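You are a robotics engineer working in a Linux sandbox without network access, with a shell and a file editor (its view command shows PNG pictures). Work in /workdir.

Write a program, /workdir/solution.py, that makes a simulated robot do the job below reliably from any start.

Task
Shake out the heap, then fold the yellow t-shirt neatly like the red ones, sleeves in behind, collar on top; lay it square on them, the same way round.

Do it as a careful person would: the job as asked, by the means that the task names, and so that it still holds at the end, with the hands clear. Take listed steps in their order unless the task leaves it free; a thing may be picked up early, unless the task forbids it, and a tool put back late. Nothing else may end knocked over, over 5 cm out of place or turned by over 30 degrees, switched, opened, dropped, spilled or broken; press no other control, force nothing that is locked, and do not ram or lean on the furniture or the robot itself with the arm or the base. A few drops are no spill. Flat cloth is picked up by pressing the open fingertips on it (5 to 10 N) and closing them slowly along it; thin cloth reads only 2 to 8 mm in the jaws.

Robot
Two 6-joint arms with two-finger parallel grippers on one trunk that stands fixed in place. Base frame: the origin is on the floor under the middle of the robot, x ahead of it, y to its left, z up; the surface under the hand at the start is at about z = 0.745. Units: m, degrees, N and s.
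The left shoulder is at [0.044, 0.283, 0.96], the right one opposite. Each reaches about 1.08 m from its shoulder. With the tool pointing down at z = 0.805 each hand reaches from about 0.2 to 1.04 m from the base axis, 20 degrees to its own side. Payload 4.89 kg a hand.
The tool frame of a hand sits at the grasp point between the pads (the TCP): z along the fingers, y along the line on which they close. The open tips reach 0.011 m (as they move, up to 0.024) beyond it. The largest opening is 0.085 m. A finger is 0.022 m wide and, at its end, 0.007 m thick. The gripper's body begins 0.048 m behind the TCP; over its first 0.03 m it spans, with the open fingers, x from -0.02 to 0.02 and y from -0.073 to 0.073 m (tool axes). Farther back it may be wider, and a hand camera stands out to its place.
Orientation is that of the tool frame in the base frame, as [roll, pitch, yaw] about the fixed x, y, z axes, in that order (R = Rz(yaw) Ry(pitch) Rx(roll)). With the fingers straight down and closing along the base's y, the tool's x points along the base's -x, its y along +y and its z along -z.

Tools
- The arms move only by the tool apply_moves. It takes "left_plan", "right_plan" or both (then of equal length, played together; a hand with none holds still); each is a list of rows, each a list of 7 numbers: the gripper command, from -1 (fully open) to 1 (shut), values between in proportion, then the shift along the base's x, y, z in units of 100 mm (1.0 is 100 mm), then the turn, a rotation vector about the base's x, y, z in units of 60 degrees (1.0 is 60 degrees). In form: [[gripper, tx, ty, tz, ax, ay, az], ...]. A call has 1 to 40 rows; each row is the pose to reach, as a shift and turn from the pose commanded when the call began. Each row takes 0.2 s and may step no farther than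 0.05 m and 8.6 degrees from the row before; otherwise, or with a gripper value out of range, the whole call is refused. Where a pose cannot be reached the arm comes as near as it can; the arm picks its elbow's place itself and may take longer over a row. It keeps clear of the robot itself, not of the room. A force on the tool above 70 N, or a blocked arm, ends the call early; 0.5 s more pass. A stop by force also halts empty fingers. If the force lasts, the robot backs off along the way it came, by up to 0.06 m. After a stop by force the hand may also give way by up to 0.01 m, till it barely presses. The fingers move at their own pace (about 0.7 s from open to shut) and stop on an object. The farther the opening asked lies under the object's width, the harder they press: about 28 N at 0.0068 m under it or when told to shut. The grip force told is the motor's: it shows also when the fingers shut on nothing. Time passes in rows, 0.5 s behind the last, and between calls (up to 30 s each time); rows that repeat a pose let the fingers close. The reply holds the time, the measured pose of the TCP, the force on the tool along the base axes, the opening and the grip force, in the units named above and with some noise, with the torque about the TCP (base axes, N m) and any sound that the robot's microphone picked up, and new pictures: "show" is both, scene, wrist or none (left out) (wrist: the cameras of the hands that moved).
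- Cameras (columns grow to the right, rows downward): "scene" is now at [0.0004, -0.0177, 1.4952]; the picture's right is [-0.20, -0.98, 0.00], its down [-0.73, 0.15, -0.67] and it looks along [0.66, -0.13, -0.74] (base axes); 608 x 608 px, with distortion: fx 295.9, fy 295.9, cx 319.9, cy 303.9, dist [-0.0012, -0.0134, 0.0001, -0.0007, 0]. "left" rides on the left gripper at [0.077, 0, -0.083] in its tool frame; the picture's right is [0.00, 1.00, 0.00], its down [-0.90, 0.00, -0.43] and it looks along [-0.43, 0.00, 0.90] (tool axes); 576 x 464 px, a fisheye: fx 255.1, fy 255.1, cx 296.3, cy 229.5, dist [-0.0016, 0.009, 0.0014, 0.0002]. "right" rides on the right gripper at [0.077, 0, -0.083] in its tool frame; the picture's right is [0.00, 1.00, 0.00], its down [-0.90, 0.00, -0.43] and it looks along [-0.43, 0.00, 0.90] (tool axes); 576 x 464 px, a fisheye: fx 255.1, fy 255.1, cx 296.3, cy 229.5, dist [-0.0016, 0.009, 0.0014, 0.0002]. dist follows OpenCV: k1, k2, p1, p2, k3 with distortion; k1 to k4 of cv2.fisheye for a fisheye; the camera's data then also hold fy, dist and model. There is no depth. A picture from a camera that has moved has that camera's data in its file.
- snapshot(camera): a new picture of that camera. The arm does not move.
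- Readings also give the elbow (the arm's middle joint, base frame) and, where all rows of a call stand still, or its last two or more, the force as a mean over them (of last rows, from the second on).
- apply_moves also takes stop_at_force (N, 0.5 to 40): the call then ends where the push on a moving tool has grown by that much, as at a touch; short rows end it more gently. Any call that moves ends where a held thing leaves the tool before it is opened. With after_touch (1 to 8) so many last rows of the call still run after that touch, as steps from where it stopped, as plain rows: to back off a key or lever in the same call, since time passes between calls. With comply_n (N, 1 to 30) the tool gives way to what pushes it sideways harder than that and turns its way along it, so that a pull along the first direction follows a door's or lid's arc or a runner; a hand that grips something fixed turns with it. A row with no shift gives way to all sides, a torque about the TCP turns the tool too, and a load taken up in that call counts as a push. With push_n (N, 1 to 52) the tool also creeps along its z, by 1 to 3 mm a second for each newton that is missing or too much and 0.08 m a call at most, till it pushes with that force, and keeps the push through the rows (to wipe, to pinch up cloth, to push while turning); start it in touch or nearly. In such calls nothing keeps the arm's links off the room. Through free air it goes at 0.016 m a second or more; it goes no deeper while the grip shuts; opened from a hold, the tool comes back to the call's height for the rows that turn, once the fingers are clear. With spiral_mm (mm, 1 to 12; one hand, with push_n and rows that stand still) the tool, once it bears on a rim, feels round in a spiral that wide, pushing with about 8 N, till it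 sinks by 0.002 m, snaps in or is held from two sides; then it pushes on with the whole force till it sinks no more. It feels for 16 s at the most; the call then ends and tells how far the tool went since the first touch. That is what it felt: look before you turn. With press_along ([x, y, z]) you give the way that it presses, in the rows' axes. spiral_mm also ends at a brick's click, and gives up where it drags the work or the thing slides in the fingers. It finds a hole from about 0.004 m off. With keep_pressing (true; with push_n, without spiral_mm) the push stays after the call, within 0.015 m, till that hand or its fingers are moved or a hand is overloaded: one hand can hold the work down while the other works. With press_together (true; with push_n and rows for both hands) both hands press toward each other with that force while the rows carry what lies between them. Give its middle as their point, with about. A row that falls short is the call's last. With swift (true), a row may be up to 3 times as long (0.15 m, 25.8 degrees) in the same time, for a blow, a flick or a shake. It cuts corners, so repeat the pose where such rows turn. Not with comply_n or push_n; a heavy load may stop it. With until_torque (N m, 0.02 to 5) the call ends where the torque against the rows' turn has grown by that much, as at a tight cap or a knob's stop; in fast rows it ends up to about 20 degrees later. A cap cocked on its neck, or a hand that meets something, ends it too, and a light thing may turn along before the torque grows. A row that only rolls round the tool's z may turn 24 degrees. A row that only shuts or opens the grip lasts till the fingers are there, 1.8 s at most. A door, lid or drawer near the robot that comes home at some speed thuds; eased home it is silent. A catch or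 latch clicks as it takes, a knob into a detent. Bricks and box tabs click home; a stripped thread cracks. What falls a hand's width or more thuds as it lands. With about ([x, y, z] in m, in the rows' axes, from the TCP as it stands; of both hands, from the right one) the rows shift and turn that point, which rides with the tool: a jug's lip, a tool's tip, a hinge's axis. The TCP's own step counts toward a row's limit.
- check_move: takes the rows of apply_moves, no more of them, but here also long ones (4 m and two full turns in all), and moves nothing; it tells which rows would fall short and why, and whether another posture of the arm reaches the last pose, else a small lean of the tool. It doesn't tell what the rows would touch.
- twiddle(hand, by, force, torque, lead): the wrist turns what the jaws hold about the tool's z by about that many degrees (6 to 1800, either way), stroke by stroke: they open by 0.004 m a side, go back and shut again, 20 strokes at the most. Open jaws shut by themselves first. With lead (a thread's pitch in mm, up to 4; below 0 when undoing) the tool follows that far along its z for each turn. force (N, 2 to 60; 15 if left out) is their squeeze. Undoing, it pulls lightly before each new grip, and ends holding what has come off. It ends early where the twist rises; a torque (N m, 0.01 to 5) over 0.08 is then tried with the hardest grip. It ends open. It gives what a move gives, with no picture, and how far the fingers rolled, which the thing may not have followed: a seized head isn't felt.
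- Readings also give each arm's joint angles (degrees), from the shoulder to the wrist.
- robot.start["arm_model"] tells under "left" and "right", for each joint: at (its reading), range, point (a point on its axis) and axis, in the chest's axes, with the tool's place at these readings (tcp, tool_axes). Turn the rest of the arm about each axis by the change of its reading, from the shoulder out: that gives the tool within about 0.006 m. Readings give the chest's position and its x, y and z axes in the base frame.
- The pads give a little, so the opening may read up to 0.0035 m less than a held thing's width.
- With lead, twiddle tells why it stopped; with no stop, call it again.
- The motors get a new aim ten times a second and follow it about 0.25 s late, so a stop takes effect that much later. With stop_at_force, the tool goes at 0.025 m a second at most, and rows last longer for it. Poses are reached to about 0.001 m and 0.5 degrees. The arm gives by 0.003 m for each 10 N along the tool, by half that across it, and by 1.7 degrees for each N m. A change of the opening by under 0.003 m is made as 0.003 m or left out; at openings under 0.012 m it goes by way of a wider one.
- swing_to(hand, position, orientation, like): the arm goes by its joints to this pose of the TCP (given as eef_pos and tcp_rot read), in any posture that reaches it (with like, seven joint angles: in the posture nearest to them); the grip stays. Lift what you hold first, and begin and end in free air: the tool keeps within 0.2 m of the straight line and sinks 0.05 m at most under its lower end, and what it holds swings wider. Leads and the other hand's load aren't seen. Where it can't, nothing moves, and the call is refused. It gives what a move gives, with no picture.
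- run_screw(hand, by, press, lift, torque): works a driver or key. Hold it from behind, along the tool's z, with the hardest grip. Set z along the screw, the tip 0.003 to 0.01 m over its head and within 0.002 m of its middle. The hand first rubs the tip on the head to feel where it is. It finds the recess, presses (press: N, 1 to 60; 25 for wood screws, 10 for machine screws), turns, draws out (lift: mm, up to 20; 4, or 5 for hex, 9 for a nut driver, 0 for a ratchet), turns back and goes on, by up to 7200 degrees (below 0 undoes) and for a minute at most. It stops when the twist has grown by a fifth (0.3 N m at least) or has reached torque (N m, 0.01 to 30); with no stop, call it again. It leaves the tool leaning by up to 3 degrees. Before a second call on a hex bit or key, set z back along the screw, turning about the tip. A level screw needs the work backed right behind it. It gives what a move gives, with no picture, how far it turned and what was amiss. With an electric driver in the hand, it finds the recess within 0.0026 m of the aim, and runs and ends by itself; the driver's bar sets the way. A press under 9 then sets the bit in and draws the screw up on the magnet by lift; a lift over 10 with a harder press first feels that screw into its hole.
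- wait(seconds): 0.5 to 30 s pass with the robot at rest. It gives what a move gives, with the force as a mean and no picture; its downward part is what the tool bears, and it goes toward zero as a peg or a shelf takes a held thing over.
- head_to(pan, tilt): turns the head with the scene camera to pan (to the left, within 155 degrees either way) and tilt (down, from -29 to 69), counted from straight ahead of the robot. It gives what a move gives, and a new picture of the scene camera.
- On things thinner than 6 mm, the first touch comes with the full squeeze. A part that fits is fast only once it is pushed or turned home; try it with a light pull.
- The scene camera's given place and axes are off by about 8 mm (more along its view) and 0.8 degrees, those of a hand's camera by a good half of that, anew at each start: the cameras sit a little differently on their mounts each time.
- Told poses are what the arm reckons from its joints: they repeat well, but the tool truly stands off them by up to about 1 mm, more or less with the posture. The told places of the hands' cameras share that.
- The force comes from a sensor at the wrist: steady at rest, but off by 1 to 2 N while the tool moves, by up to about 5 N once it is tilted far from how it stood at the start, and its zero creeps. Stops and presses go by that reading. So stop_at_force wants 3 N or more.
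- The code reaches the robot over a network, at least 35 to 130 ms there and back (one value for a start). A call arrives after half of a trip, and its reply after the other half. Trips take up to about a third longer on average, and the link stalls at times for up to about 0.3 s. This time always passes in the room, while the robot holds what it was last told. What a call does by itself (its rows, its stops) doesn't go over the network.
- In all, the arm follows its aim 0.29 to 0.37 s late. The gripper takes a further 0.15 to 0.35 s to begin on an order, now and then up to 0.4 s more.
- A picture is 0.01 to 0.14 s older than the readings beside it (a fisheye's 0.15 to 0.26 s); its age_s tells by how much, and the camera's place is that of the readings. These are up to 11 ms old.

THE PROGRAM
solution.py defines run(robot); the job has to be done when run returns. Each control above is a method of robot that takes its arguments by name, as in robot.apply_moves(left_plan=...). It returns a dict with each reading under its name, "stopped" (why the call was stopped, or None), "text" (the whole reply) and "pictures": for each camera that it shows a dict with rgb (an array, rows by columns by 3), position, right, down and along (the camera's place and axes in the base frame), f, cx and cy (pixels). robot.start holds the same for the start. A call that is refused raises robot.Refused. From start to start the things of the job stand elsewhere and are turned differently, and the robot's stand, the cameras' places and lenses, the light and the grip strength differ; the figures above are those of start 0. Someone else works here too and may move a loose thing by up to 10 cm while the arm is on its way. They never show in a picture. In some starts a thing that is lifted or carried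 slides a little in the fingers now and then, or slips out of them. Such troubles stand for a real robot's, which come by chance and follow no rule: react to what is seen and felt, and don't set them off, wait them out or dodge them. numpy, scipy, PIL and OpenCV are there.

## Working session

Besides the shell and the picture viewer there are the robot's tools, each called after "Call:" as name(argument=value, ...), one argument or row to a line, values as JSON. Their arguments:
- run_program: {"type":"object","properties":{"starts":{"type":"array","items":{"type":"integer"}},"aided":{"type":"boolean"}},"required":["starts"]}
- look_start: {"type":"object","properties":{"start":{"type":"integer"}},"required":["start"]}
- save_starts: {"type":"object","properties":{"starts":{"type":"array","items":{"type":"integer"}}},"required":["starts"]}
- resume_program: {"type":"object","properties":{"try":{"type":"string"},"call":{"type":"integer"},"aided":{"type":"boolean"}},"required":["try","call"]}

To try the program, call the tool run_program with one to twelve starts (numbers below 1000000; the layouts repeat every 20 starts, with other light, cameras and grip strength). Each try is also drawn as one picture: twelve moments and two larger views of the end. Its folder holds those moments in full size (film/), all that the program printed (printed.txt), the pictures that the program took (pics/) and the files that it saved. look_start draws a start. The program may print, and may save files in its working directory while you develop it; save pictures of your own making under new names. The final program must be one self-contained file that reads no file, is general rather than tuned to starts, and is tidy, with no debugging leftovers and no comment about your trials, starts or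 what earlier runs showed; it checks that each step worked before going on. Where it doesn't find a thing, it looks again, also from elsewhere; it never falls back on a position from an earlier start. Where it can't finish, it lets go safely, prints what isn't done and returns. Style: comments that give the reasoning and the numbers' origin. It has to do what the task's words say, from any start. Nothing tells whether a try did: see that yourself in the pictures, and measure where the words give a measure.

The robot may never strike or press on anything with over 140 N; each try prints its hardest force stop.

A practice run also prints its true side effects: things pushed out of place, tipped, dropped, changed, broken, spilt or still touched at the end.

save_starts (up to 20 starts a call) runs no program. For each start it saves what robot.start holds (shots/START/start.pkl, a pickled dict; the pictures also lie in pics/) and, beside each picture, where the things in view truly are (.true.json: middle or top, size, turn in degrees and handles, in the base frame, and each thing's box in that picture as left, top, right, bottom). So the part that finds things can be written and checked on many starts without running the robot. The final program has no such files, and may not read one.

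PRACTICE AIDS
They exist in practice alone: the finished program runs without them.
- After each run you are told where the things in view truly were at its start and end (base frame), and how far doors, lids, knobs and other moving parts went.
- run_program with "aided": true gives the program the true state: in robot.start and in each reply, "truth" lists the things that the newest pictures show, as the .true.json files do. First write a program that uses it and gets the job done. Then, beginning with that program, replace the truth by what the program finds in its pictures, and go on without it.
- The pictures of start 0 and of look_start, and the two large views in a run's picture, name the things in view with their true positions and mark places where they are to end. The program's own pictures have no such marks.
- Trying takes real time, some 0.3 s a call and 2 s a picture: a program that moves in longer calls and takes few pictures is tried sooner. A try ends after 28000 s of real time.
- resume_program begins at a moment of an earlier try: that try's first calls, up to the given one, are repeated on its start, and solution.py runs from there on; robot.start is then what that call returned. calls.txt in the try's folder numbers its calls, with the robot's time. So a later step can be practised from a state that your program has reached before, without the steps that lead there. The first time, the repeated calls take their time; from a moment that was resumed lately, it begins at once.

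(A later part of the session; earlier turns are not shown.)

```bash
cd /workdir; cat src/a_base.py; cat src/f_job.py
```

```text
"""Shake out the yellow t-shirt, fold it like the red ones and lay it on their pile.

1. One hand lifts the heap by a tip and shakes it; the other takes the end that trails.
   Spread and shaken between them, the shirt shows its hem.
2. Hung by the hem's corners and shaken again, it is laid out face down, hem away from the robot.
3. Both sides, with the sleeves, are folded in; then the collar end is folded over onto the hem.
   That leaves the print and the collar on top and the sleeves inside.
4. Both hands take the packet by the corners of its fold and drape it on the pile. Where the left
   arm cannot reach that far, it is laid as near as can be and the right hand tows it home.

After each step a hand's camera looks from above. A step that has not worked raises Setback: the
hands put the cloth down, and the work goes on from the state in which the shirt is then seen.

Units are metres, newtons and, where the name or comment says so, degrees.
"""
import contextlib
import itertools

import cv2
import numpy as np
from scipy import ndimage as ndi
from scipy.spatial.transform import Rotation as Rot

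HANDS = ("left", "right")
Z = np.array([0.0, 0.0, 1.0])

TOP = 0.745                # the table's top, as given in the task
PILE_TOP = TOP + 0.041     # two folded shirts of about 0.02 m each

# The child's shirt as it lies flat, measured in the pictures; heights count from the hem.
WIDTH, LENGTH = 0.35, 0.49
SLEEVE_AT = 0.38           # the middle of a sleeve
SLEEVE_END = 0.215         # how far it reaches from the shirt's middle; its last 0.05 m curl under
SHOULDER_AT = 0.465        # the shoulder seam where the side folds cross it


class Setback(Exception):
    """A step has not come out as it should, and is worth repeating."""


class Spoilt(Setback):
    """The shirt lies so that it has to be shaken out anew."""


def unit(v):
    v = np.asarray(v, float)
    return v / (np.linalg.norm(v) + 1e-12)


def dist(a, b):
    return float(np.linalg.norm(np.asarray(a, float) - b))


def side(d):
    """The level direction d, turned a quarter to the left."""
    return np.array([-d[1], d[0]])


def heading(a):
    return np.array([np.cos(a), np.sin(a)])


def angle(a, b):
    return np.arctan2(side(a) @ b, a @ b)


def turned(d, a):
    return d * np.cos(a) + side(d) * np.sin(a)


def at(p, z):
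    return np.array([p[0], p[1], z])


class Frame:
    """Axes on a shirt: `up` points to the collar, x counts to the left of that and y along it."""

    def __init__(self, origin, up, size=None):
        self.o, self.up, self.size = np.asarray(origin, float), unit(up), size

    @property
    def left(self):
        return side(self.up)

    def at(self, x, y):
        return self.o + x * self.left + y * self.up

    def corners(self):
        return np.array([self.at(*(self.size / 2 * signs)) for signs in ((1, 1), (1, -1), (-1, -1), (-1, 1))])

    def xy(self, points):
        return np.stack([(points - self.o) @ self.left, (points - self.o) @ self.up], -1)


class Table:
    """Axes on the table: from its front left corner, u counts to the back and v to the right."""

    def __init__(self, corner, yaw):
        self.o, self.yaw = np.asarray(corner, float), yaw
        self.u = heading(yaw)
        self.v = -side(self.u)

    def at(self, u, v):
        return self.o + u * self.u + v * self.v

    def uv(self, points):
        d = np.asarray(points)[..., :2] - self.o
        return np.stack([d @ self.u, d @ self.v], -1)


# --------------------------------------------------------------------------------------- the job

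# Where the side folds lie from the shirt's middle: half a red shirt's width (0.106 m), plus the
# 0.008 m that a closing pinch draws the cloth outward. The shoulders are folded narrower, since
# they widen by about 0.02 m while the packet hangs from the hands.
FOLD_AT_HEM, FOLD_AT_SLEEVE = 0.113, 0.099
SLIDE = 0.003              # the second fold shifts the shirt more than the first, and so takes in more
SHORT_OF_HEM = 0.018       # the shoulders are laid so far short of the hem; the collar makes that up
SLANTS = (0, 10, 20, 30)   # degrees; a packet that hangs more aslant than this creases
CLIMB = 0.055              # how much higher a packet is towed when it has to climb the pile's side
MOST_SETBACKS, MOST_SECONDS = 15, 1500     # the work gives up after six times its usual length
FORCE = None  #dbg


class Job:
    """The steps of the work. Each first looks whether the shirt is as that step needs it."""

    def __init__(self, robot):
        self.robot, self.hands = robot, Hands(robot)
        self.table = self.pile = self.pile_shape = self.sheet = None
        self.place = None              # where the shirt was last seen or left
        self.bias = np.zeros(2)        # by how much the right hand's camera misplaces things
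        self.last_look = (None, None, None)
        self.repeats = 0               # how often the present step has met with a setback

    def opening(self, usual):
        """A pinch takes more cloth when its step is being repeated."""
        return usual + 0.005 * self.repeats

    # ---- looking

    def spot(self, colour, cams=()):
        """The rough place of the yellow or the red cloth, and the pictures; the head turns till it shows."""
        turns = (self.hands.picture("scene", self.robot.head_to(pan=pan, tilt=45)) for pan in (-15, -50, 25, -85))
        for cam in itertools.chain(cams, turns):
            view = View(cam, [0.65, -0.15], 0.8, 0.004, TOP + 0.03)
            cloth = view.garment(getattr(view, colour))
            if view.area(cloth) > 0.008:           # a third of the heap
                return view.xy[cloth].mean(0), cam
        raise Setback(f"no {colour} shirt is in view")

    def parked(self, hand):
        return Goal(at(self.table.at(0.15, -0.12 if hand == "left" else 0.6), 1.07), -self.table.v, OPEN)

    def vantage(self, hand, p, height, across):
        """The goal from which a hand looks down on p; aslant, where it cannot be right above it."""
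        away = unit(p - ARM_BASE[hand][:2])
        for back in (0, 0.04, 0.08, 0.12, 0.16):
            goal = Goal(at(p - back * away, TOP + height), across, OPEN, np.degrees(np.arctan2(back, height)) * away, give=15)
            if dist(self.hands.weigh([{hand: goal}])[0][0][hand].lean, goal.lean) < 5:
                break
        return goal

    def look(self, centre, z, across=None):
        """A view from the right hand, high enough to show the whole shirt between and before the fingers."""
        reply, place, cam = self.last_look
        if reply is not self.hands.reply or across is not None or dist(place, centre) > 0.04:
            across = -self.table.v if across is None else across
            above = self.vantage("right", centre - 0.03 * side(across), 0.375, across)
            self.hands.go(self.hands.rising(HANDS, PILE_TOP + 0.1) + [{"left": self.parked("left"), "right": above}], show="wrist")
            cam = self.hands.picture("right")
            cam["position"] = cam["position"] - at(self.bias, 0)
            self.last_look = self.hands.reply, centre, cam
        return View(cam, centre, 0.42, 0.002, z, self.table.u)

    def look_at_shirt(self, z=TOP + 0.003):
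        for _ in range(4):
            view = self.look(self.place, z)
            cut_off = grown(view.shirt, 2) & ~view.seen
            if view.area(view.shirt) < 0.005:
                self.place = self.spot("yellow")[0]
            elif cut_off.any():
                self.place = self.place + 0.05 * unit(view.xy[cut_off].mean(0) - self.place)
            elif dist(view.xy[view.shirt].mean(0), self.place) > 0.08:
                self.place = view.xy[view.shirt].mean(0)
            else:
                dbg_view(self.step, view, None); dbg_truth(self.hands, self.step)  #dbg
                return view
        raise Setback("the yellow shirt is not to be seen from above")

    def look_at_pile(self, place, across=None):
        for _ in range(3):
            view = self.look(place, PILE_TOP - 0.006, across)      # the height of its rounded edges
            red = view.garment(view.red)
            pile = find_folded(view, red)
            if pile and dist(pile.o, place) < 0.06:
                dbg_view("pile", view, red); note("pile", pile.o, pile.up, pile.size, pile.print_at)  #dbg
                return pile, view.cam
            place = view.xy[red].mean(0) if red.any() else self.spot("red")[0]
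        raise Setback("the pile of red shirts is not to be made out")

    def survey(self):
        cams = [self.hands.picture(name, self.robot.start) for name in ("scene", "right", "left")]
        self.place, cam = self.spot("yellow", cams)
        self.table = self.hands.table = find_table(cams + [cam] * all(cam is not c for c in cams), self.place)
        if self.table is None:
            raise Setback("the table is not to be made out")
        note("table", self.table.o, np.degrees(self.table.yaw))  #dbg
        # The camera's error turns with the hand. So the pile truly lies halfway between where two
        # opposite views show it, and their difference gives the error in the usual view.
        self.bias = np.zeros(2)
        one = self.look_at_pile(self.spot("red", cams)[0], self.table.u)[0]
        other = self.look_at_pile(one.o, -self.table.u)[0]
        self.pile = one
        if dist(one.o, other.o) < 0.04:                            # else the pile has been moved meanwhile
            self.bias, self.pile.o = side(one.o - other.o) / 2, (one.o + other.o) / 2
        # From right above its corner the table is seen more exactly; but the views have to agree.
        close = find_table([self.look(self.table.at(0.12, 0.2), TOP).cam], self.place)
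        if close and dist(close.o, self.table.o) < 0.04 and abs(close.yaw - self.table.yaw) < np.radians(4):
            self.table = self.hands.table = close
        note("table", self.table.o, np.degrees(self.table.yaw), "bias", self.bias, "pile", self.pile.o)  #dbg

    def surface(self, p):
        return PILE_TOP if (abs(self.pile.xy(p)) < self.pile.size / 2).all() else TOP

    def site(self, u, aside=0.0):
        """A point on the middle line of the table's free end.

        That line keeps the sleeves (0.1 m from the front) between the table's edge and the pile;
        where it can't, one hangs over the edge. Toward the back it veers to the left if the hem's
        corner would else lie too far for the left arm.
        """
        free = self.table.uv(self.pile.corners())[:, 1].min()
        beyond = dist(self.table.at(LENGTH, 0.23 - WIDTH / 2), ARM_BASE["left"][:2]) - REACH
        at_sleeves = np.clip(free - 0.24, 0.19, 0.23)
        at_hem = np.clip(0.23 - beyond, 0.19, at_sleeves)
        return self.table.at(u, at_sleeves + (at_hem - at_sleeves) * (u - 0.1) / (LENGTH - 0.1) + aside)

    # ---- shaking out

    def shake_out(self):
        """Lifts and spreads the shirt till its hem shows."""
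        view = self.look_at_shirt(TOP + 0.02)
        packet = find_folded(view, view.shirt)
        if packet and packet.fill > 0.85 and abs(packet.size - self.pile.size).max() < 0.06:
            # A pinch at its edge would keep a folded shirt folded; one on top takes the shoulder alone.
            shoulder = packet.at(*(packet.size / 2 - [0.035, 0.05]))
            self.unfold(view, [Grasp(shoulder, packet.up, 0.04, z=self.surface(shoulder) + 0.008)])
        else:
            self.unfold(view, self.tip_grasps(view, find_tips(view)))
        for _ in range(4):
            view = self.look_at_shirt()
            if find_hem(view):
                return
            self.unfold(view, self.tip_grasps(view, [self.far_corner(view, 1)] + find_tips(view)))

    def far_corner(self, view, k):
        """Of the corners that lie farthest back, the left (-1) or the right (1) one: (end, way out).

        They hung lowest when the shirt was spread. As a rule that is a sleeve, the best thing to take.
        """
        cloth, out = view.xy[view.shirt], unit(self.table.u + 0.5 * k * self.table.v)
        back = cloth @ self.table.u
        return end_of(cloth[back > back.max() - 0.06], out), out

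    def tip_grasps(self, view, tips):
        """The fingers need the table under them, and must keep off the other garments."""
        grasps, others = [], opened(view.green | view.red, 2)
        for end, out in tips:
            for inset in (0.018, 0.035, 0.05):
                p = end - inset * out
                if self.table.uv(p).min() > 0.015 and not others[np.linalg.norm(view.xy - p, axis=-1) < 0.035].any():
                    grasps.append(Grasp(p, side(out), 0.05, tip=(out, inset, 0.025), z=self.surface(p) + 0.002))
                    break
        return grasps

    def unfold(self, view, grasps):
        hands, table = self.hands, self.table
        middle = view.xy[np.unravel_index(ndi.distance_transform_edt(view.shirt).argmax(), view.shirt.shape)]
        if not grasps:                             # no tip lies free on the table
            grasps = [Grasp(middle, table.v, 0.06, z=self.surface(middle) + 0.005)]
        grasp = hands.choose([{"right": grasps[self.repeats % len(grasps)]}])[0]["right"]
        hands.pinch({"right": grasp})
        self.place = self.site(0.25)

        def right_hand(p, height):
            return {"right": Goal(at(p, TOP + height), grasp.across)}

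        # By a sleeve the shirt hangs 0.55 m long. Drawn to the right as it is lowered, it trails its other end.
        hands.go([right_hand(grasp.p, 0.15), right_hand(middle, 0.33), right_hand(self.site(0.25, -0.05), 0.57)])
        hands.shake(["right"], -0.08 * table.u)
        for height in (0.28, 0.18, 0.08):          # a shirt that is still folded hangs shorter
            hands.go([right_hand(self.site(0.25, v), z) for v, z in ((-0.1, 0.55), (-0.12, height + 0.25), (0.22, height))])
            view = self.look_from_left(self.site(0.25, -0.15), 0.185, table.u, 0.27)
            if (table.uv(view.xy[view.shirt])[:, 1] < table.uv(self.site(0, 0.1 if height < 0.1 else -0.02))[1]).sum() > 30:
                break
            hands.go([{"left": self.parked("left")}])
        else:
            raise Setback("the shirt's free end is not in view")
        end = end_of(view.xy[view.shirt], -table.v, 0.008)
        hands.pinch(hands.choose([{"left": Grasp(end + 0.014 * table.v, table.u, self.opening(0.036), tip=(-table.v, 0.014, 0.008))}])[0])
        self.spread()
        hands.release(["left"])
        view = self.look_from_left(self.site(0.25, -0.11), 0.285, -table.v, 0.42)
        # Held by a sleeve and the hem's opposite corner, the shirt lets its other sleeve hang near the
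        # hand that has the hem. If that is the left one, it changes over, and then both have a sleeve.
        if not find_hem(view) and (end_of(view.xy[view.shirt], table.u) - self.place) @ table.v < 0:
            end, out = self.far_corner(view, -1)
            hands.pinch(hands.choose([{"left": Grasp(end - 0.02 * out, side(out), 0.045, tip=(out, 0.02, 0.02))}])[0])
< truncated lines 311-537 >
...if bare else 0)
            dbg_aim(cam, strip.at(k * 0.07, y + 0.05), TOP, name="hem"); note("  hem", [(f and round(f, 3), bool(b)) for f, b in hems], far, bare, x)  #dbg
        return (np.mean(aside) - x) * strip.left - np.median(beyond or [0]) * strip.up

    def tug(self, far):
        """Draws the folded strip back by the middle of its hem."""
        back = -self.sheet.up
        grasps = self.hands.choose([{"right": Grasp(self.sheet.at(0, 0.015), back, 0.036, [(back, 0.015)])}])[0]
        self.hands.pinch(grasps)
        self.hands.go([{"right": self.hands.moved("right", at(t * far * back, z))} for t, z in ((0.2, 0.012), (1, 0.007))], step=0.02)
        self.hands.lay_down({"right": at(0.03 * back, 0)}, 0.025)
        self.sheet.o = self.sheet.o + far * back
        self.place = self.place + far * back

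    def half_steps(self, grasps, pull):
        """The shoulders go up, over, and down on the hem. Where that lies too far for the arms,
        they first go back and higher, which draws the whole strip nearer by `pull`; its sag
        swallows another 0.4 of that."""
        steps = [{} for _ in range(8)]
        for h, g in grasps.items():
            x, y = self.sheet.xy(g.p)
            start, end = y - g.opening / 2 + 1.4 * pull, g.opening + SHORT_OF_HEM + pull
            radius = (start - end) / 2
            for step, a in zip(steps, np.radians([20, 45, 70, 90, 110, 135, 160, 180])):
                along = end + radius * (1 + np.cos(a))
                over = max(0, along - y - 0.4 * pull)
                height = 0.004 + 0.016 * a / np.pi + 0.7 * radius * np.sin(a) + 1.2 * over
                step[h] = Goal(at(self.sheet.at(x, along - over), TOP + height), g.across)
        return steps

    # ---- stacking

    def check_packet(self, view, slack):
        """The folded shirt, if it is like the red ones; `slack` allows for its lying askew or draped."""
        packet = find_folded(view, view.shirt)
        if packet is None:
            raise Spoilt("the shirt is no packet with the print on top")
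        note("packet", packet.o, np.degrees(angle(self.pile.up, packet.up)), packet.size, "out", packet.sticks_out, "fill", packet.fill, "print", packet.print_at)  #dbg
        if (abs(packet.size - self.pile.size).max() > 0.025 + slack or packet.sticks_out > 0.015 + slack
                or packet.fill < 0.925 - 2 * slack or abs(packet.print_at - self.pile.print_at).max() > 0.03 + slack):
            raise Spoilt("the shirt is not folded neatly")
        return packet

    def carry(self):
        hands = self.hands
        view = self.look_at_shirt(TOP + 0.012)
        if dist(self.place, self.pile.o) < 0.25:
            return
        packet = self.check_packet(view, 0.003)
        self.pile, cam = self.look_at_pile(self.pile.o)
        close = View(cam, self.pile.o, 0.14, 0.002, PILE_TOP - 0.006, self.pile.up)
        self.pile_shape = close.garment(close.red)
        opening = self.opening(0.04)
        corners = dict(zip(HANDS, corner_grasps(packet, view.outline(view.shirt), -1, opening, opening / 2 - 0.003, TOP + 0.002)))
        landing, slant = self.landing(packet, corners["left"])
        note("  landing", self.pile.xy(landing.o), np.degrees(angle(self.pile.up, landing.up)), "slant", np.degrees(slant))  #dbg
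        if dist(landing.o, packet.o) < 0.06:
            return

        def then(grasps):
            return self.peel_steps(packet, grasps) + self.drape_steps(packet, landing, slant, grasps)

        grasps = hands.choose([corners], then)[0]
        hands.pinch(grasps)
        steps = then(grasps)
        hands.go(steps[:4], step=0.035)
        dbg_snap(self, "hang")  #dbg
        self.place = landing.o
        hands.go(steps[4:6], step=0.025); dbg_snap(self, "drape"); steps = steps[2:]  #dbg
        hands.go(steps[4:], step=0.025)
        swing = angle(landing.up, self.pile.up)
        if swing > 0.01:
            hands.lay_down({"left": at(-0.03 * landing.up, 0.012)}, 0.025)
            dbg_snap(self, "swing")  #dbg
            home = Frame(self.pile.at(-0.09 * swing, 0), self.pile.up)     # the cloth lags by that much
            hands.go(self.drape_steps(packet, home, 0, {"right": grasps["right"]})[-1:], step=0.015)
        hands.lay_down({h: at(-0.03 * self.pile.up, 0.012) for h in HANDS if h in hands.holding}, 0.025)

    def peel_steps(self, packet, grasps):
        """The packet is peeled up by its fold till it hangs higher than the pile."""
        hang = packet.size[1] - grasps["left"].opening + 0.008
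        return [{h: Goal(at(g.p + along * packet.up, z), g.across, None, g.lean) for h, g in grasps.items()}
                for along, z in ((0.02, TOP + 0.07), (0.1, TOP + hang - 0.03), (0.15, PILE_TOP + hang + 0.02))]

    def drape_steps(self, packet, landing, slant, grasps):
        """The hanging packet touches down at the landing's far edge, and is laid toward the near one.

        With a slant it hangs tilted by that angle, touches down with its far left corner, and is
        laid obliquely. The left hand then need not reach as far as the place of that corner. The
        packet skids leftward as it comes down so, by 0.02 m at 30 degrees, which the aim allows for.
        """
        steps, ahead = [{} for _ in range(5)], turned(landing.up, slant)
        top = max(self.surface(landing.at(x, 0)) for x in (-0.09, 0.09)) + 0.014
        for h, g in grasps.items():
            x, hang = packet.xy(g.p)[0], packet.size[1] - g.opening + 0.008
            end = landing.at(x, g.opening - 0.012 - self.pile.size[1] / 2)
            run = self.pile.size[1] - g.opening + 0.022
            scale = np.cos(slant) + np.sin(slant) * (packet.size[0] / 2 - x) / hang
            path = ((run, hang + 0.006, 1), (run - 0.005, hang - 0.019, 1), (run - 0.06, hang - 0.074, 0.8), (0.04, 0.051, 0.3), (0, 0, 0))
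            for step, (along, height, share) in zip(steps, path):
                turn = angle(packet.up, landing.up) + share * slant
                p = end + scale * along * ahead - (0.01 + 0.029 * share) * slant * landing.left
                step[h] = Goal(at(p, top + scale * height), turned(g.across, turn), None,
                               turned(g.lean, turn) - np.degrees(share * slant) * side(ahead))
        return steps

    def landing(self, packet, left):
        """The place nearest to the pile on which the left hand can drape the packet, and the slant.

        The end with the fold may come down to the left, for the right hand to swing it home: drawn
        by that hand's corner, the packet turns about a point 0.2 m ahead of it. A packet that has
        to be towed lies to the pile's left: well up on it, or so far off that a hand fits in between.
        """
        pile = self.pile
        nearer, pivot = unit(ARM_BASE["left"][:2] - pile.o), pile.at(-0.09, 0.1)
        leftward = turned(pile.left, np.clip(angle(pile.left, nearer), -0.25, 0.25))
        swung = [Frame(pivot + turned(pile.o - pivot, -swing) + short * nearer, turned(pile.up, -swing))
                 for short in (0, 0.01) for swing in np.radians([0, 4, 8, 12, 16])]
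        for place in swung + [Frame(pile.o + short * leftward, pile.up) for short in np.r_[0.02:0.155:0.01, 0.27:0.4:0.015]]:
            rated = []
            for slant, turn in itertools.product(np.radians(SLANTS), (0, np.pi)):
                strain, cost = self.hands.weigh(self.drape_steps(packet, place, slant, {"left": left.turned(turn)})[::2])[1:]
                if strain < 1:
                    rated.append((cost + 0.6 * slant, slant))
            if rated:
                return place, min(rated)[1]
        raise Setback("both hands cannot come near the pile")

    def look_at_stack(self, slack):
        """The packet, and how far its corners lie from the pile's."""
        view = self.look(self.pile.o, PILE_TOP + 0.015)
        self.pile.o, self.pile.up = track_pile(view.cam, PILE_TOP - 0.006, self.pile, self.pile_shape)
        dbg_view("stack", view, None, lines=[self.pile.corners()]); dbg_truth(self.hands, "stack"); note("tracked", self.pile.o, self.pile.up)  #dbg
        if view.area(view.shirt) > 0.02 and dist(view.xy[view.shirt].mean(0), self.pile.o) > 0.2:
            self.place = view.xy[view.shirt].mean(0)
            view = self.look_at_shirt(TOP + 0.012)
        packet = self.check_packet(view, slack)
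        self.place = packet.o
        off = abs(self.pile.xy(packet.corners()) - self.pile.xy(self.pile.corners())).max()
        note("  off", off, self.pile.xy(packet.o))  #dbg
        return packet, off

    def square_up(self):
        """Tows the packet till its edges lie on the pile's."""
        for _ in range(4):
            packet, off = self.look_at_stack(0.03)
            # The task allows 0.025 m. A tow ruffles the packet, and can only mend a shift of the whole.
            if off < 0.023 or abs(self.pile.xy(packet.o)).max() < 0.012:
                return
            self.tow(packet)

    def pat_flat(self):
        """Pats down the sleeves inside the packet, and the four corners that were pinched."""
        hands = self.hands
        spots = [self.pile.at(x, y) for x, y in ((0.065, -0.08), (-0.065, -0.08), (-0.045, 0.02), (0, 0.02),
                                                 (0.045, 0.02), (0.065, 0.08), (-0.065, 0.08))]
        across = hands.choose([{"right": Grasp(self.pile.o, self.pile.up, 0.035, z=PILE_TOP)}])[0]["right"].across
        rise = []
        for spot in spots:
            pat = Grasp(spot, across, 0.035, z=PILE_TOP)
            hands.go(rise + [{"right": pat.goal(z)} for z in (0.06, 0.03)])
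            hands.run([{"right": hands.moved("right", -0.028 * Z)}], stop_at_force=10)
            rise = [{"right": pat.goal(0.06)}]
        if self.look_at_stack(0.003)[1] > 0.027:
            raise Spoilt("the shirt does not lie square on the pile")

    def tow(self, packet):
        """Draws the packet along one of its axes by the middle of the edge that leads."""
        hands, pile = self.hands, self.pile
        way = packet.xy(pile.o)
        axis = np.argmax(abs(way))
        far, out = abs(way[axis]), (packet.left, packet.up)[axis] * np.sign(way[axis])
        opening, inset = 0.05, 0.013               # the outer finger comes down 0.01 m beyond the edge
        turn, arm = angle(packet.up, pile.up), packet.size[axis] / 2 - inset
        drift = np.clip((pile.o - packet.o) @ side(out), -0.3 * far, 0.3 * far)
        # The packet turns as the line of pull misses its centre of weight, which the sleeves put
        # 0.005 m toward the collar; 0.0088 m2 is its radius of gyration, squared.
        aside = np.clip((drift * arm - 0.0088 * turn) / far, -0.03, 0.03) + 0.005 * packet.up @ side(out)
        hitch = arm * out + aside * side(out)
        # Leaned and shoved inward, the outer finger reaches lower and gets under all the layers.
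        z = self.surface(packet.o + hitch + (inset + 0.012) * out) - 0.001
        for lean in (25, 12, 0):
            grasps, strain = hands.choose([{"right": Grasp(packet.o + hitch, out, opening, [(out, inset)], z=z, lean=-lean * out)}])
            if strain < 1:
                break
        grasp = grasps["right"]
        hands.pinch(grasps, 5.0, at(-0.012 * out, 0))
        note("  hitch", hands.reply["right_gripper_width"])  #dbg
        if hands.reply["right_gripper_width"] < 0.005 - 0.001 * axis:      # the upper half alone reads 0.0035 m
            raise Setback("the pinch has not taken all the layers")
        far += max(0, pile.size[axis] - packet.size[axis]) / 2 - 0.012     # a draped packet is yet to lie flat
        climbs = z < TOP
        far += 0.008 * climbs                                              # climbing, it takes the top shirt a little along
        shift = far * out + drift * side(out) + turned(hitch, turn) - hitch
        note("  tow", way, np.degrees(turn), drift, aside, shift)  #dbg

        def towed(t, height):
            return {"right": Goal(at(grasp.p + t * shift, PILE_TOP + height), turned(grasp.across, t * turn), None, grasp.lean, give=20)}

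        # Lifted higher, the corners would droop and crease it; lower, it would drag the red shirt along.
        hands.go([towed(0, 0.022), towed(0.2, 0.03 + CLIMB * climbs), towed(0.6, 0.03 + CLIMB * climbs), towed(1, 0.022)], step=0.015)
        hands.lay_down({"right": at(0.02 * turned(out, turn), 0.008)}, 0.045)

    # ---- the whole

    def put_down(self):
        """Lowers what the hands still hold: in place if it is low, else on the free end of the table."""
        hands, held = self.hands, sorted(self.hands.holding)
        middle = np.mean([hands.now(h).p for h in held], 0)
        stations = [at(middle, min(middle[2], self.surface(middle[:2]) + 0.04))]
        if middle[2] > TOP + 0.2:
            for h in set(HANDS) - set(held):
                hands.go(hands.rising([h], TOP + 0.15) + [{h: self.parked(h)}])
            self.place = self.site(0.25)
            stations = [at(self.site(0.33), max(middle[2], TOP + 0.35)), at(self.site(0.15), TOP + 0.06)]
        hands.go([{h: hands.moved(h, p - middle) for h in held} for p in stations])

    def let_go(self):
        hands = self.hands
        moves = [self.put_down] * bool(hands.holding) + [
            lambda: hands.release(HANDS, 0.04),
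            lambda: hands.shift({h: max(0, PILE_TOP + 0.12 - hands.now(h).p[2]) * Z for h in HANDS})]
        for move in moves:
            try:
                move()
            except Setback as setback:
                print("While letting go:", setback)

    def work(self):
        steps = [self.survey, self.shake_out, self.lay_flat, self.fold_left_side, self.fold_right_side,
                 self.fold_in_half, self.carry, self.square_up, self.pat_flat]
        done = 0
        done = [step.__name__ for step in steps].index(getattr(self, "resume_at", "survey"))  #dbg
        for _ in range(MOST_SETBACKS):
            try:
                for step in steps[done:]:
                    self.step = step.__name__; note("STEP", self.step, self.hands.reply["clock"]); dbg_state(self)  #dbg
                    step()
                    dbg_force(self)  #dbg
                    done, self.repeats = done + 1, 0
                print("The yellow shirt lies folded on the pile.")
                return
            except (Setback, ValueError) as setback:       # numpy's error where an outline lacks a part
                print(f"Setback in {steps[done].__name__}: {setback}")
                note("SETBACK", self.step, repr(setback))  #dbg
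                self.let_go()
                self.repeats += 1
                if isinstance(setback, Spoilt) or self.repeats > 2:
                    done, self.repeats = min(done, 1), 0
            if self.hands.reply["clock"] > MOST_SECONDS:
                break
        print("Not done:", ", ".join(step.__name__ for step in steps[done:]))


def run(robot):
    Job(robot).work()
```

```bash
cd /workdir; cat src/e_pinch.py; cat src/x_dbg.py src/y_var.py src/zz.py src/z_exp.py build.sh; ls runs | grep 034
```

```text
# -------------------------------------------------------------------------------------- pinching

HOVER = 0.075              # from this height a hand's camera shows the cloth between the fingers
PRESS = 6.0                # within the 5 to 10 N that the task names for taking up flat cloth


class Grasp:
    """A pinch: the fingertips, `opening` apart along `across`, pressed on a surface at height z.

    The hand's own close view corrects its place, so that the cloth's `edges`, each given as (way
    out, distance), lie that far from it. A `tip` (way out, distance, depth) is an end of the cloth.
    """

    def __init__(self, p, across, opening, edges=(), tip=None, z=TOP, lean=(0, 0)):
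        self.p, self.across, self.opening = np.array(p, float), unit(across), opening
        self.edges, self.tip, self.z, self.lean = edges, tip, z, np.asarray(lean, float)

    def turned(self, a):
        return Grasp(self.p, turned(self.across, a), self.opening, self.edges, self.tip, self.z, self.lean)

    def goal(self, height):
        return Goal(at(self.p, self.z + height), self.across, self.opening, self.lean, level=True, give=35)

    def touching(self, height):
        """The goal at which the lowest corner of the leaning fingers is that high over the surface."""
        return Goal(at(self.p, self.z + self.goal(0).dip(self.opening) + height), self.across, None, self.lean)

    def aim(self, cam):
        was = self.p.copy(); dbg_aim(cam, was, self.z)  #dbg
        if self.tip:
            out, inset, depth = self.tip
            view = View(cam, self.p + inset * out, 0.05, 0.001, self.z + 0.004, out)
            end = view.xy[largest(closed(opened(view.yellow, 2), 3))]
            if not len(end) or view.frame.xy(end)[:, 1].max() > 0.045:
                raise Setback("the cloth is not where it was")
            self.p = end_of(end, out, depth) - inset * out
        for n, (out, inset) in enumerate(self.edges):
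            # Each edge is sought 0.015 m farther off those that are still to be found.
            beyond = find_edge(cam, self.p + inset * out - 0.015 * sum(later for later, _ in self.edges[n + 1:]), out, 0.04, self.z)[0]
            if beyond is None:
                raise Setback("the cloth is not where it was")
            self.p = self.p + beyond * out
        dbg_aim(cam, was, self.z, [self.p], again=True); note("  aim", self.p - was)  #dbg


class Hands(Arms):
    """Takes up cloth with one hand or both."""

    def choose(self, options, then=lambda grasps: [], skews=(0, 45, -45)):
        """Of options [{hand: Grasp}], each either way round, the grasps with which the pinch and
        the steps then(grasps) come easiest, and their worst strain.

        A hand leans only about its closing line. So where the left one is strained, it tries
        closing at 45 degrees to the line wished, which lets it lean, and reach, another way.
        """
        rated = []
        for skew in np.radians(skews):
            for option in options:
                for turns in itertools.product((0, np.pi), repeat=len(option)):
                    grasps = {h: g.turned(a + skew * (h == "left")) for (h, g), a in zip(option.items(), turns)}
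                    keys, strain, cost = self.weigh([{h: g.goal(z) for h, g in grasps.items()} for z in (HOVER, 0)] + then(grasps))
                    turning = sum(abs(self.yaw_between(h, self.now(h), keys[0][h])) for h in grasps)
                    rated.append((strain + cost + 0.03 * turning + abs(skew), grasps, strain))
                    rated[-1][1][next(iter(grasps))].keys = keys, skew  #dbg
            _, grasps, strain = min(rated, key=lambda rating: rating[0])
            if strain < 1 and not skew:
                break
        dbg_choice(self, min(rated, key=lambda rating: rating[0]))  #dbg
        return grasps, strain

    def pinch(self, grasps, press=PRESS, shove=None):
        """Presses the open fingertips on the cloth, slides them by `shove` if given, and shuts them."""
        (key,), strain, _ = self.weigh([{h: g.goal(0) for h, g in grasps.items()}])
        if strain > TOO_STRAINED:
            raise Setback("the cloth lies out of reach")
        above = {h: Goal(g.p + HOVER * Z, g.across, g.width, g.lean, give=20) for h, g in key.items()}
        self.go(self.rising(grasps, TOP + HOVER) + [above], show="wrist")
        free = {h: self.lift_force(h) for h in grasps}
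        for h, g in grasps.items():
            g.lean = key[h].lean
            g.aim(self.picture(h))
        self.run([{h: g.touching(0.03) for h, g in grasps.items()}])
        self.run([{h: g.touching(z) for h, g in grasps.items()} for z in (0.008, 0)], stop_at_force=press + 2)
        for _ in range(6):
            lacking = {h: press - (self.lift_force(h) - free[h]) for h in grasps}
            if max(map(abs, lacking.values())) < 2.5:
                break
            # The arm gives by 0.003 m for each 10 N, and the cloth a little more.
            self.shift({h: -Z * np.clip(0.0004 * force, -0.005, 0.003) for h, force in lacking.items()})
        if shove is not None:
            self.shift({h: shove for h in grasps}, step=0.008)
        self.shift({h: 0 * Z for h in grasps}, SHUT)
        self.holding |= {h for h in grasps if self.has_cloth(h)}
        if not self.holding >= set(grasps):
            raise Setback("a pinch caught no cloth")

    def lay_down(self, sweeps, opening):
        """Lets go, strokes the cloth that the pinches had gathered out flat again, and slopes away,
        since a finger that rose at once could lift the edge with it."""
        with contextlib.suppress(Setback):         # the cloth is down, and the next look judges it
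            self.release(sweeps, opening)
            self.go([{h: self.moved(h, sweep + t * (0.025 * unit(sweep) + 0.015 * Z)) for h, sweep in sweeps.items()} for t in (0, 1)])

    def tauten(self, most):
        """Parts the hands till the cloth between them pulls, eases it by 0.014 m, and gives their gap."""
        line = self.now("right").p - self.now("left").p
        out = unit(line) * (most - np.linalg.norm(line)) / 2
        self.shift({"left": -out, "right": out}, stop_at_force=3.5)
        if self.reply["stopped"]:
            self.shift({"left": 0.007 * unit(line), "right": -0.007 * unit(line)})
        return dist(self.now("right").p, self.now("left").p)


def abreast(middle, line, gap, z, across):
    """Goals for both hands, `gap` apart on a line that runs from the left to the right one."""
    return {h: Goal(at(middle + k * line * gap / 2, z), across[h]) for h, k in zip(HANDS, (-1, 1))}


def either_hand(grasps):
    return [dict(zip(HANDS, grasps)), dict(zip(HANDS, grasps[::-1]))]


def corner_grasps(axes, outline, end, opening, inset, z):
    """Grasps at both corners of the collar end (1) or the other end (-1) of a folded shirt."""
    grasps, out = [], end * axes.up
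    for k in (1, -1):
        x, y = (axes.xy(outline) * [k, end]).T
        corner_x = np.median(x[(x > 0.05) & (y > y.max() - 0.09) & (y < y.max() - 0.05)]) - 0.018
        corner_y = y[abs(x - corner_x) < 0.006].max() - inset
        grasps.append(Grasp(axes.at(k * corner_x, end * corner_y), out, opening, [(k * axes.left, 0.018), (out, inset)], z=z))
    return grasps


import os, re, time
T0 = time.time()
START = int(re.findall(r"start(\d+)", os.getcwd())[-1]) if "start" in os.getcwd() else -1
LOG = open("log.txt", "w") if START >= 0 else None
NPIC = [0]
MAX_CLOCK = 1e9
class Enough(Exception): pass
def note(*a):
    print(*[np.round(x, 3).tolist() if isinstance(x, (np.ndarray, float)) else x for x in a], file=LOG, flush=True)
def dbg_move(s, rows, short):
    L = s.reply; s.calls = getattr(s, "calls", 0) + 1
    note("   mv%d t=%.1f r=%.0f" % (s.calls, L["clock"], time.time() - T0), len(next(iter(rows.values()))), *[(h[0], L[h + "_eef_pos"], np.round(s.now(h).lean).astype(int).tolist(), L[h + "_wrist_force"], L[h + "_gripper_width"]) for h in rows], L["stopped"] or "", "SHORT" if short else "", *["RED %s" % t["centre"][:2] for t in L.get("truth") or [] if "red" in t["name"] and t["centre"][2] > 0.77])
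    if short and not L["stopped"]: note(L["text"])
    if L["clock"] > MAX_CLOCK and not s.holding and not getattr(s, "over", 0):
        s.over = 1; raise Enough()
def dbg_terms(s, keys):
    out = {}
    for n, key in enumerate(keys):
        b = {}
        for h, g in key.items():
            b[h] = posture(h, g.p, tool(g.across, g.lean), s.table)[1]
            for k, v in posture.terms.items():
                if v[0] > out.get(h[0] + k, (0.3,))[0]: out[h[0] + k] = (round(float(v[0]), 1), n)
        if len(b) == 2:
            c = crowding(*b.values())[0, 0]
            if c > out.get("crowd", (0.3,))[0]: out["crowd"] = (round(float(c), 1), n)
    return out
def dbg_strain(s, part, leans, standing):
    P = [posture(h, g.p, tool(g.across, leans[h]), s.table) for h, g in part.items()]
    balls = [p[1] for p in P] + list(standing)
    return float(sum(p[0][0] for p in P) + crowding(*balls)[0, 0])
def dbg_choice(s, r):
    note("  choice", float(r[0]), float(r[2]), list(r[1]), dbg_terms(s, next(iter(r[1].values())).keys[0]), "skew %.1f" % next(iter(r[1].values())).keys[1])
def dbg_view(name, w, mask=None, pts=(), lines=()):
    im = w.rgb[..., ::-1].copy()
    if mask is not None: cv2.drawContours(im, cv2.findContours(mask.astype(np.uint8), cv2.RETR_LIST, 1)[0], -1, (255, 0, 255), 1)
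    for p in pts: cv2.circle(im, tuple(w.pixel(p).round().astype(int).tolist()), 3, (0, 0, 255), 1)
    for l in lines: cv2.polylines(im, [w.pixel(np.array(l)).round().astype(np.int32)], True, (255, 0, 0), 1)
    NPIC[0] += 1
    if LOG: cv2.imwrite("d%02d_%s.png" % (NPIC[0], name), im)
def dbg_truth(s, tag):
    for t in s.reply.get("truth") or []:
        if "yellow" in t["name"]: note("TRUTH", tag, "open", t["lies_open"], "top", t["top_z"], t["own_corners"], t["neck"], "box", t["corners"])
def dbg_end(job):
    try:
        P = job.pile; h = job.hands
        h.go([{"right": Goal(at(P.o + 0.0 * job.table.u, 0.99), -job.table.v, OPEN, give=15)}], show="wrist")
        dbg_view("final", View(h.picture("right"), P.o, 0.22, 0.001, PILE_TOP + 0.015, job.table.u)); dbg_truth(h, "final")
    except Exception as e:
        note("dbg_end", e)
def dbg_snap(job, name, camera="scene"):
    NPIC[0] += 1
    cv2.imwrite("d%02d_%s.png" % (NPIC[0], name), job.robot.snapshot(camera=camera)["pictures"][camera]["rgb"][..., ::-1])
def dbg_aim(cam, p, z, pts=(), again=False, name="aim", half=0.11):
    NPIC[0] -= again
    v = View(cam, p, half, 0.001, z + 0.004)
    dbg_view(name, v, closed(opened(v.yellow, 2), 3), [p] + list(pts))
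def dbg_force(job):
    global FORCE
    if job.step == FORCE:
        FORCE = None; raise Spoilt("forced")
MAX_CLOCK = 740
EXPS = {}
VARS = {74: dict(FORCE="pat_flat"), 115: dict(FORCE="carry"), 79: dict(FORCE="pat_flat"), 61: dict(FORCE="fold_in_half"), 80: dict(FORCE="fold_right_side"), 64: dict(FORCE="fold_left_side"),
        68: dict(FORCE="pat_flat"), 57: dict(FORCE="fold_right_side"), 209: dict(FORCE="fold_in_half"), 136: dict(FORCE="pat_flat"), 62: dict(FORCE="fold_in_half"), 63: dict(FORCE="pat_flat")}
globals().update(VARS.get(START, {})); globals().update(EXPS.get(RUN, {}))
import pickle, glob
RUN = int(re.findall(r"runs/(\d+)", os.getcwd())[-1]) if "runs/" in os.getcwd() else -1
def dbg_state(job):
    if LOG:
        pack = lambda o: (type(o).__name__, vars(o)) if isinstance(o, (Frame, Table)) else (None, o)
        pickle.dump(dict(step=job.step, clock=job.hands.reply["clock"], **{k: pack(getattr(job, k)) for k in "table pile pile_shape sheet place bias".split()}),
                    open("state_%07.1f_%s.pkl" % (job.hands.reply["clock"], job.step), "wb"))
def run(robot):
    job = Job(robot)
    if robot.start["clock"] > 1:
        d = sorted(glob.glob("/workdir/runs/*_start%d/pics/000_scene.png" % START))[0][:-9]
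        job.hands.cast = {n: colour_cast(dict(rgb=cv2.imread(d + n + ".png")[..., ::-1])) for n in ("scene", "left", "right")}
        f = sorted(glob.glob("/workdir/runs/*_start%d/state_%07.1f_*.pkl" % (START, robot.start["clock"])))[0]
        s = pickle.load(open(f, "rb")); job.resume_at = s.pop("step"); s.pop("clock"); note("RESUME", f, EXPS.get(RUN))
        for k, (c, v) in s.items():
            if c: o = object.__new__(globals()[c]); vars(o).update(v); v = o
            setattr(job, k, v)
        job.hands.table = job.table
    try:
        job.work()
        dbg_end(job)
    except Enough:
        print("cut short")
cd /workdir
cat src/a_base.py src/b_see.py src/c_kin.py src/d_move.py src/e_pinch.py src/f_job.py > /tmp/all.py
grep -v '#dbg$' /tmp/all.py > final.py
cat /tmp/all.py src/x_dbg.py src/y_var.py src/z_exp.py src/zz.py > lib.py
python3 -c "import lib, final" && if [ "$1" = final ]; then cp final.py solution.py; elif [ "$1" = dev ]; then cp lib.py solution.py; fi
034_start115
034_start136
034_start209
034_start57
034_start61
034_start62
034_start63
034_start64
034_start68
034_start74
034_start79
034_start80
```

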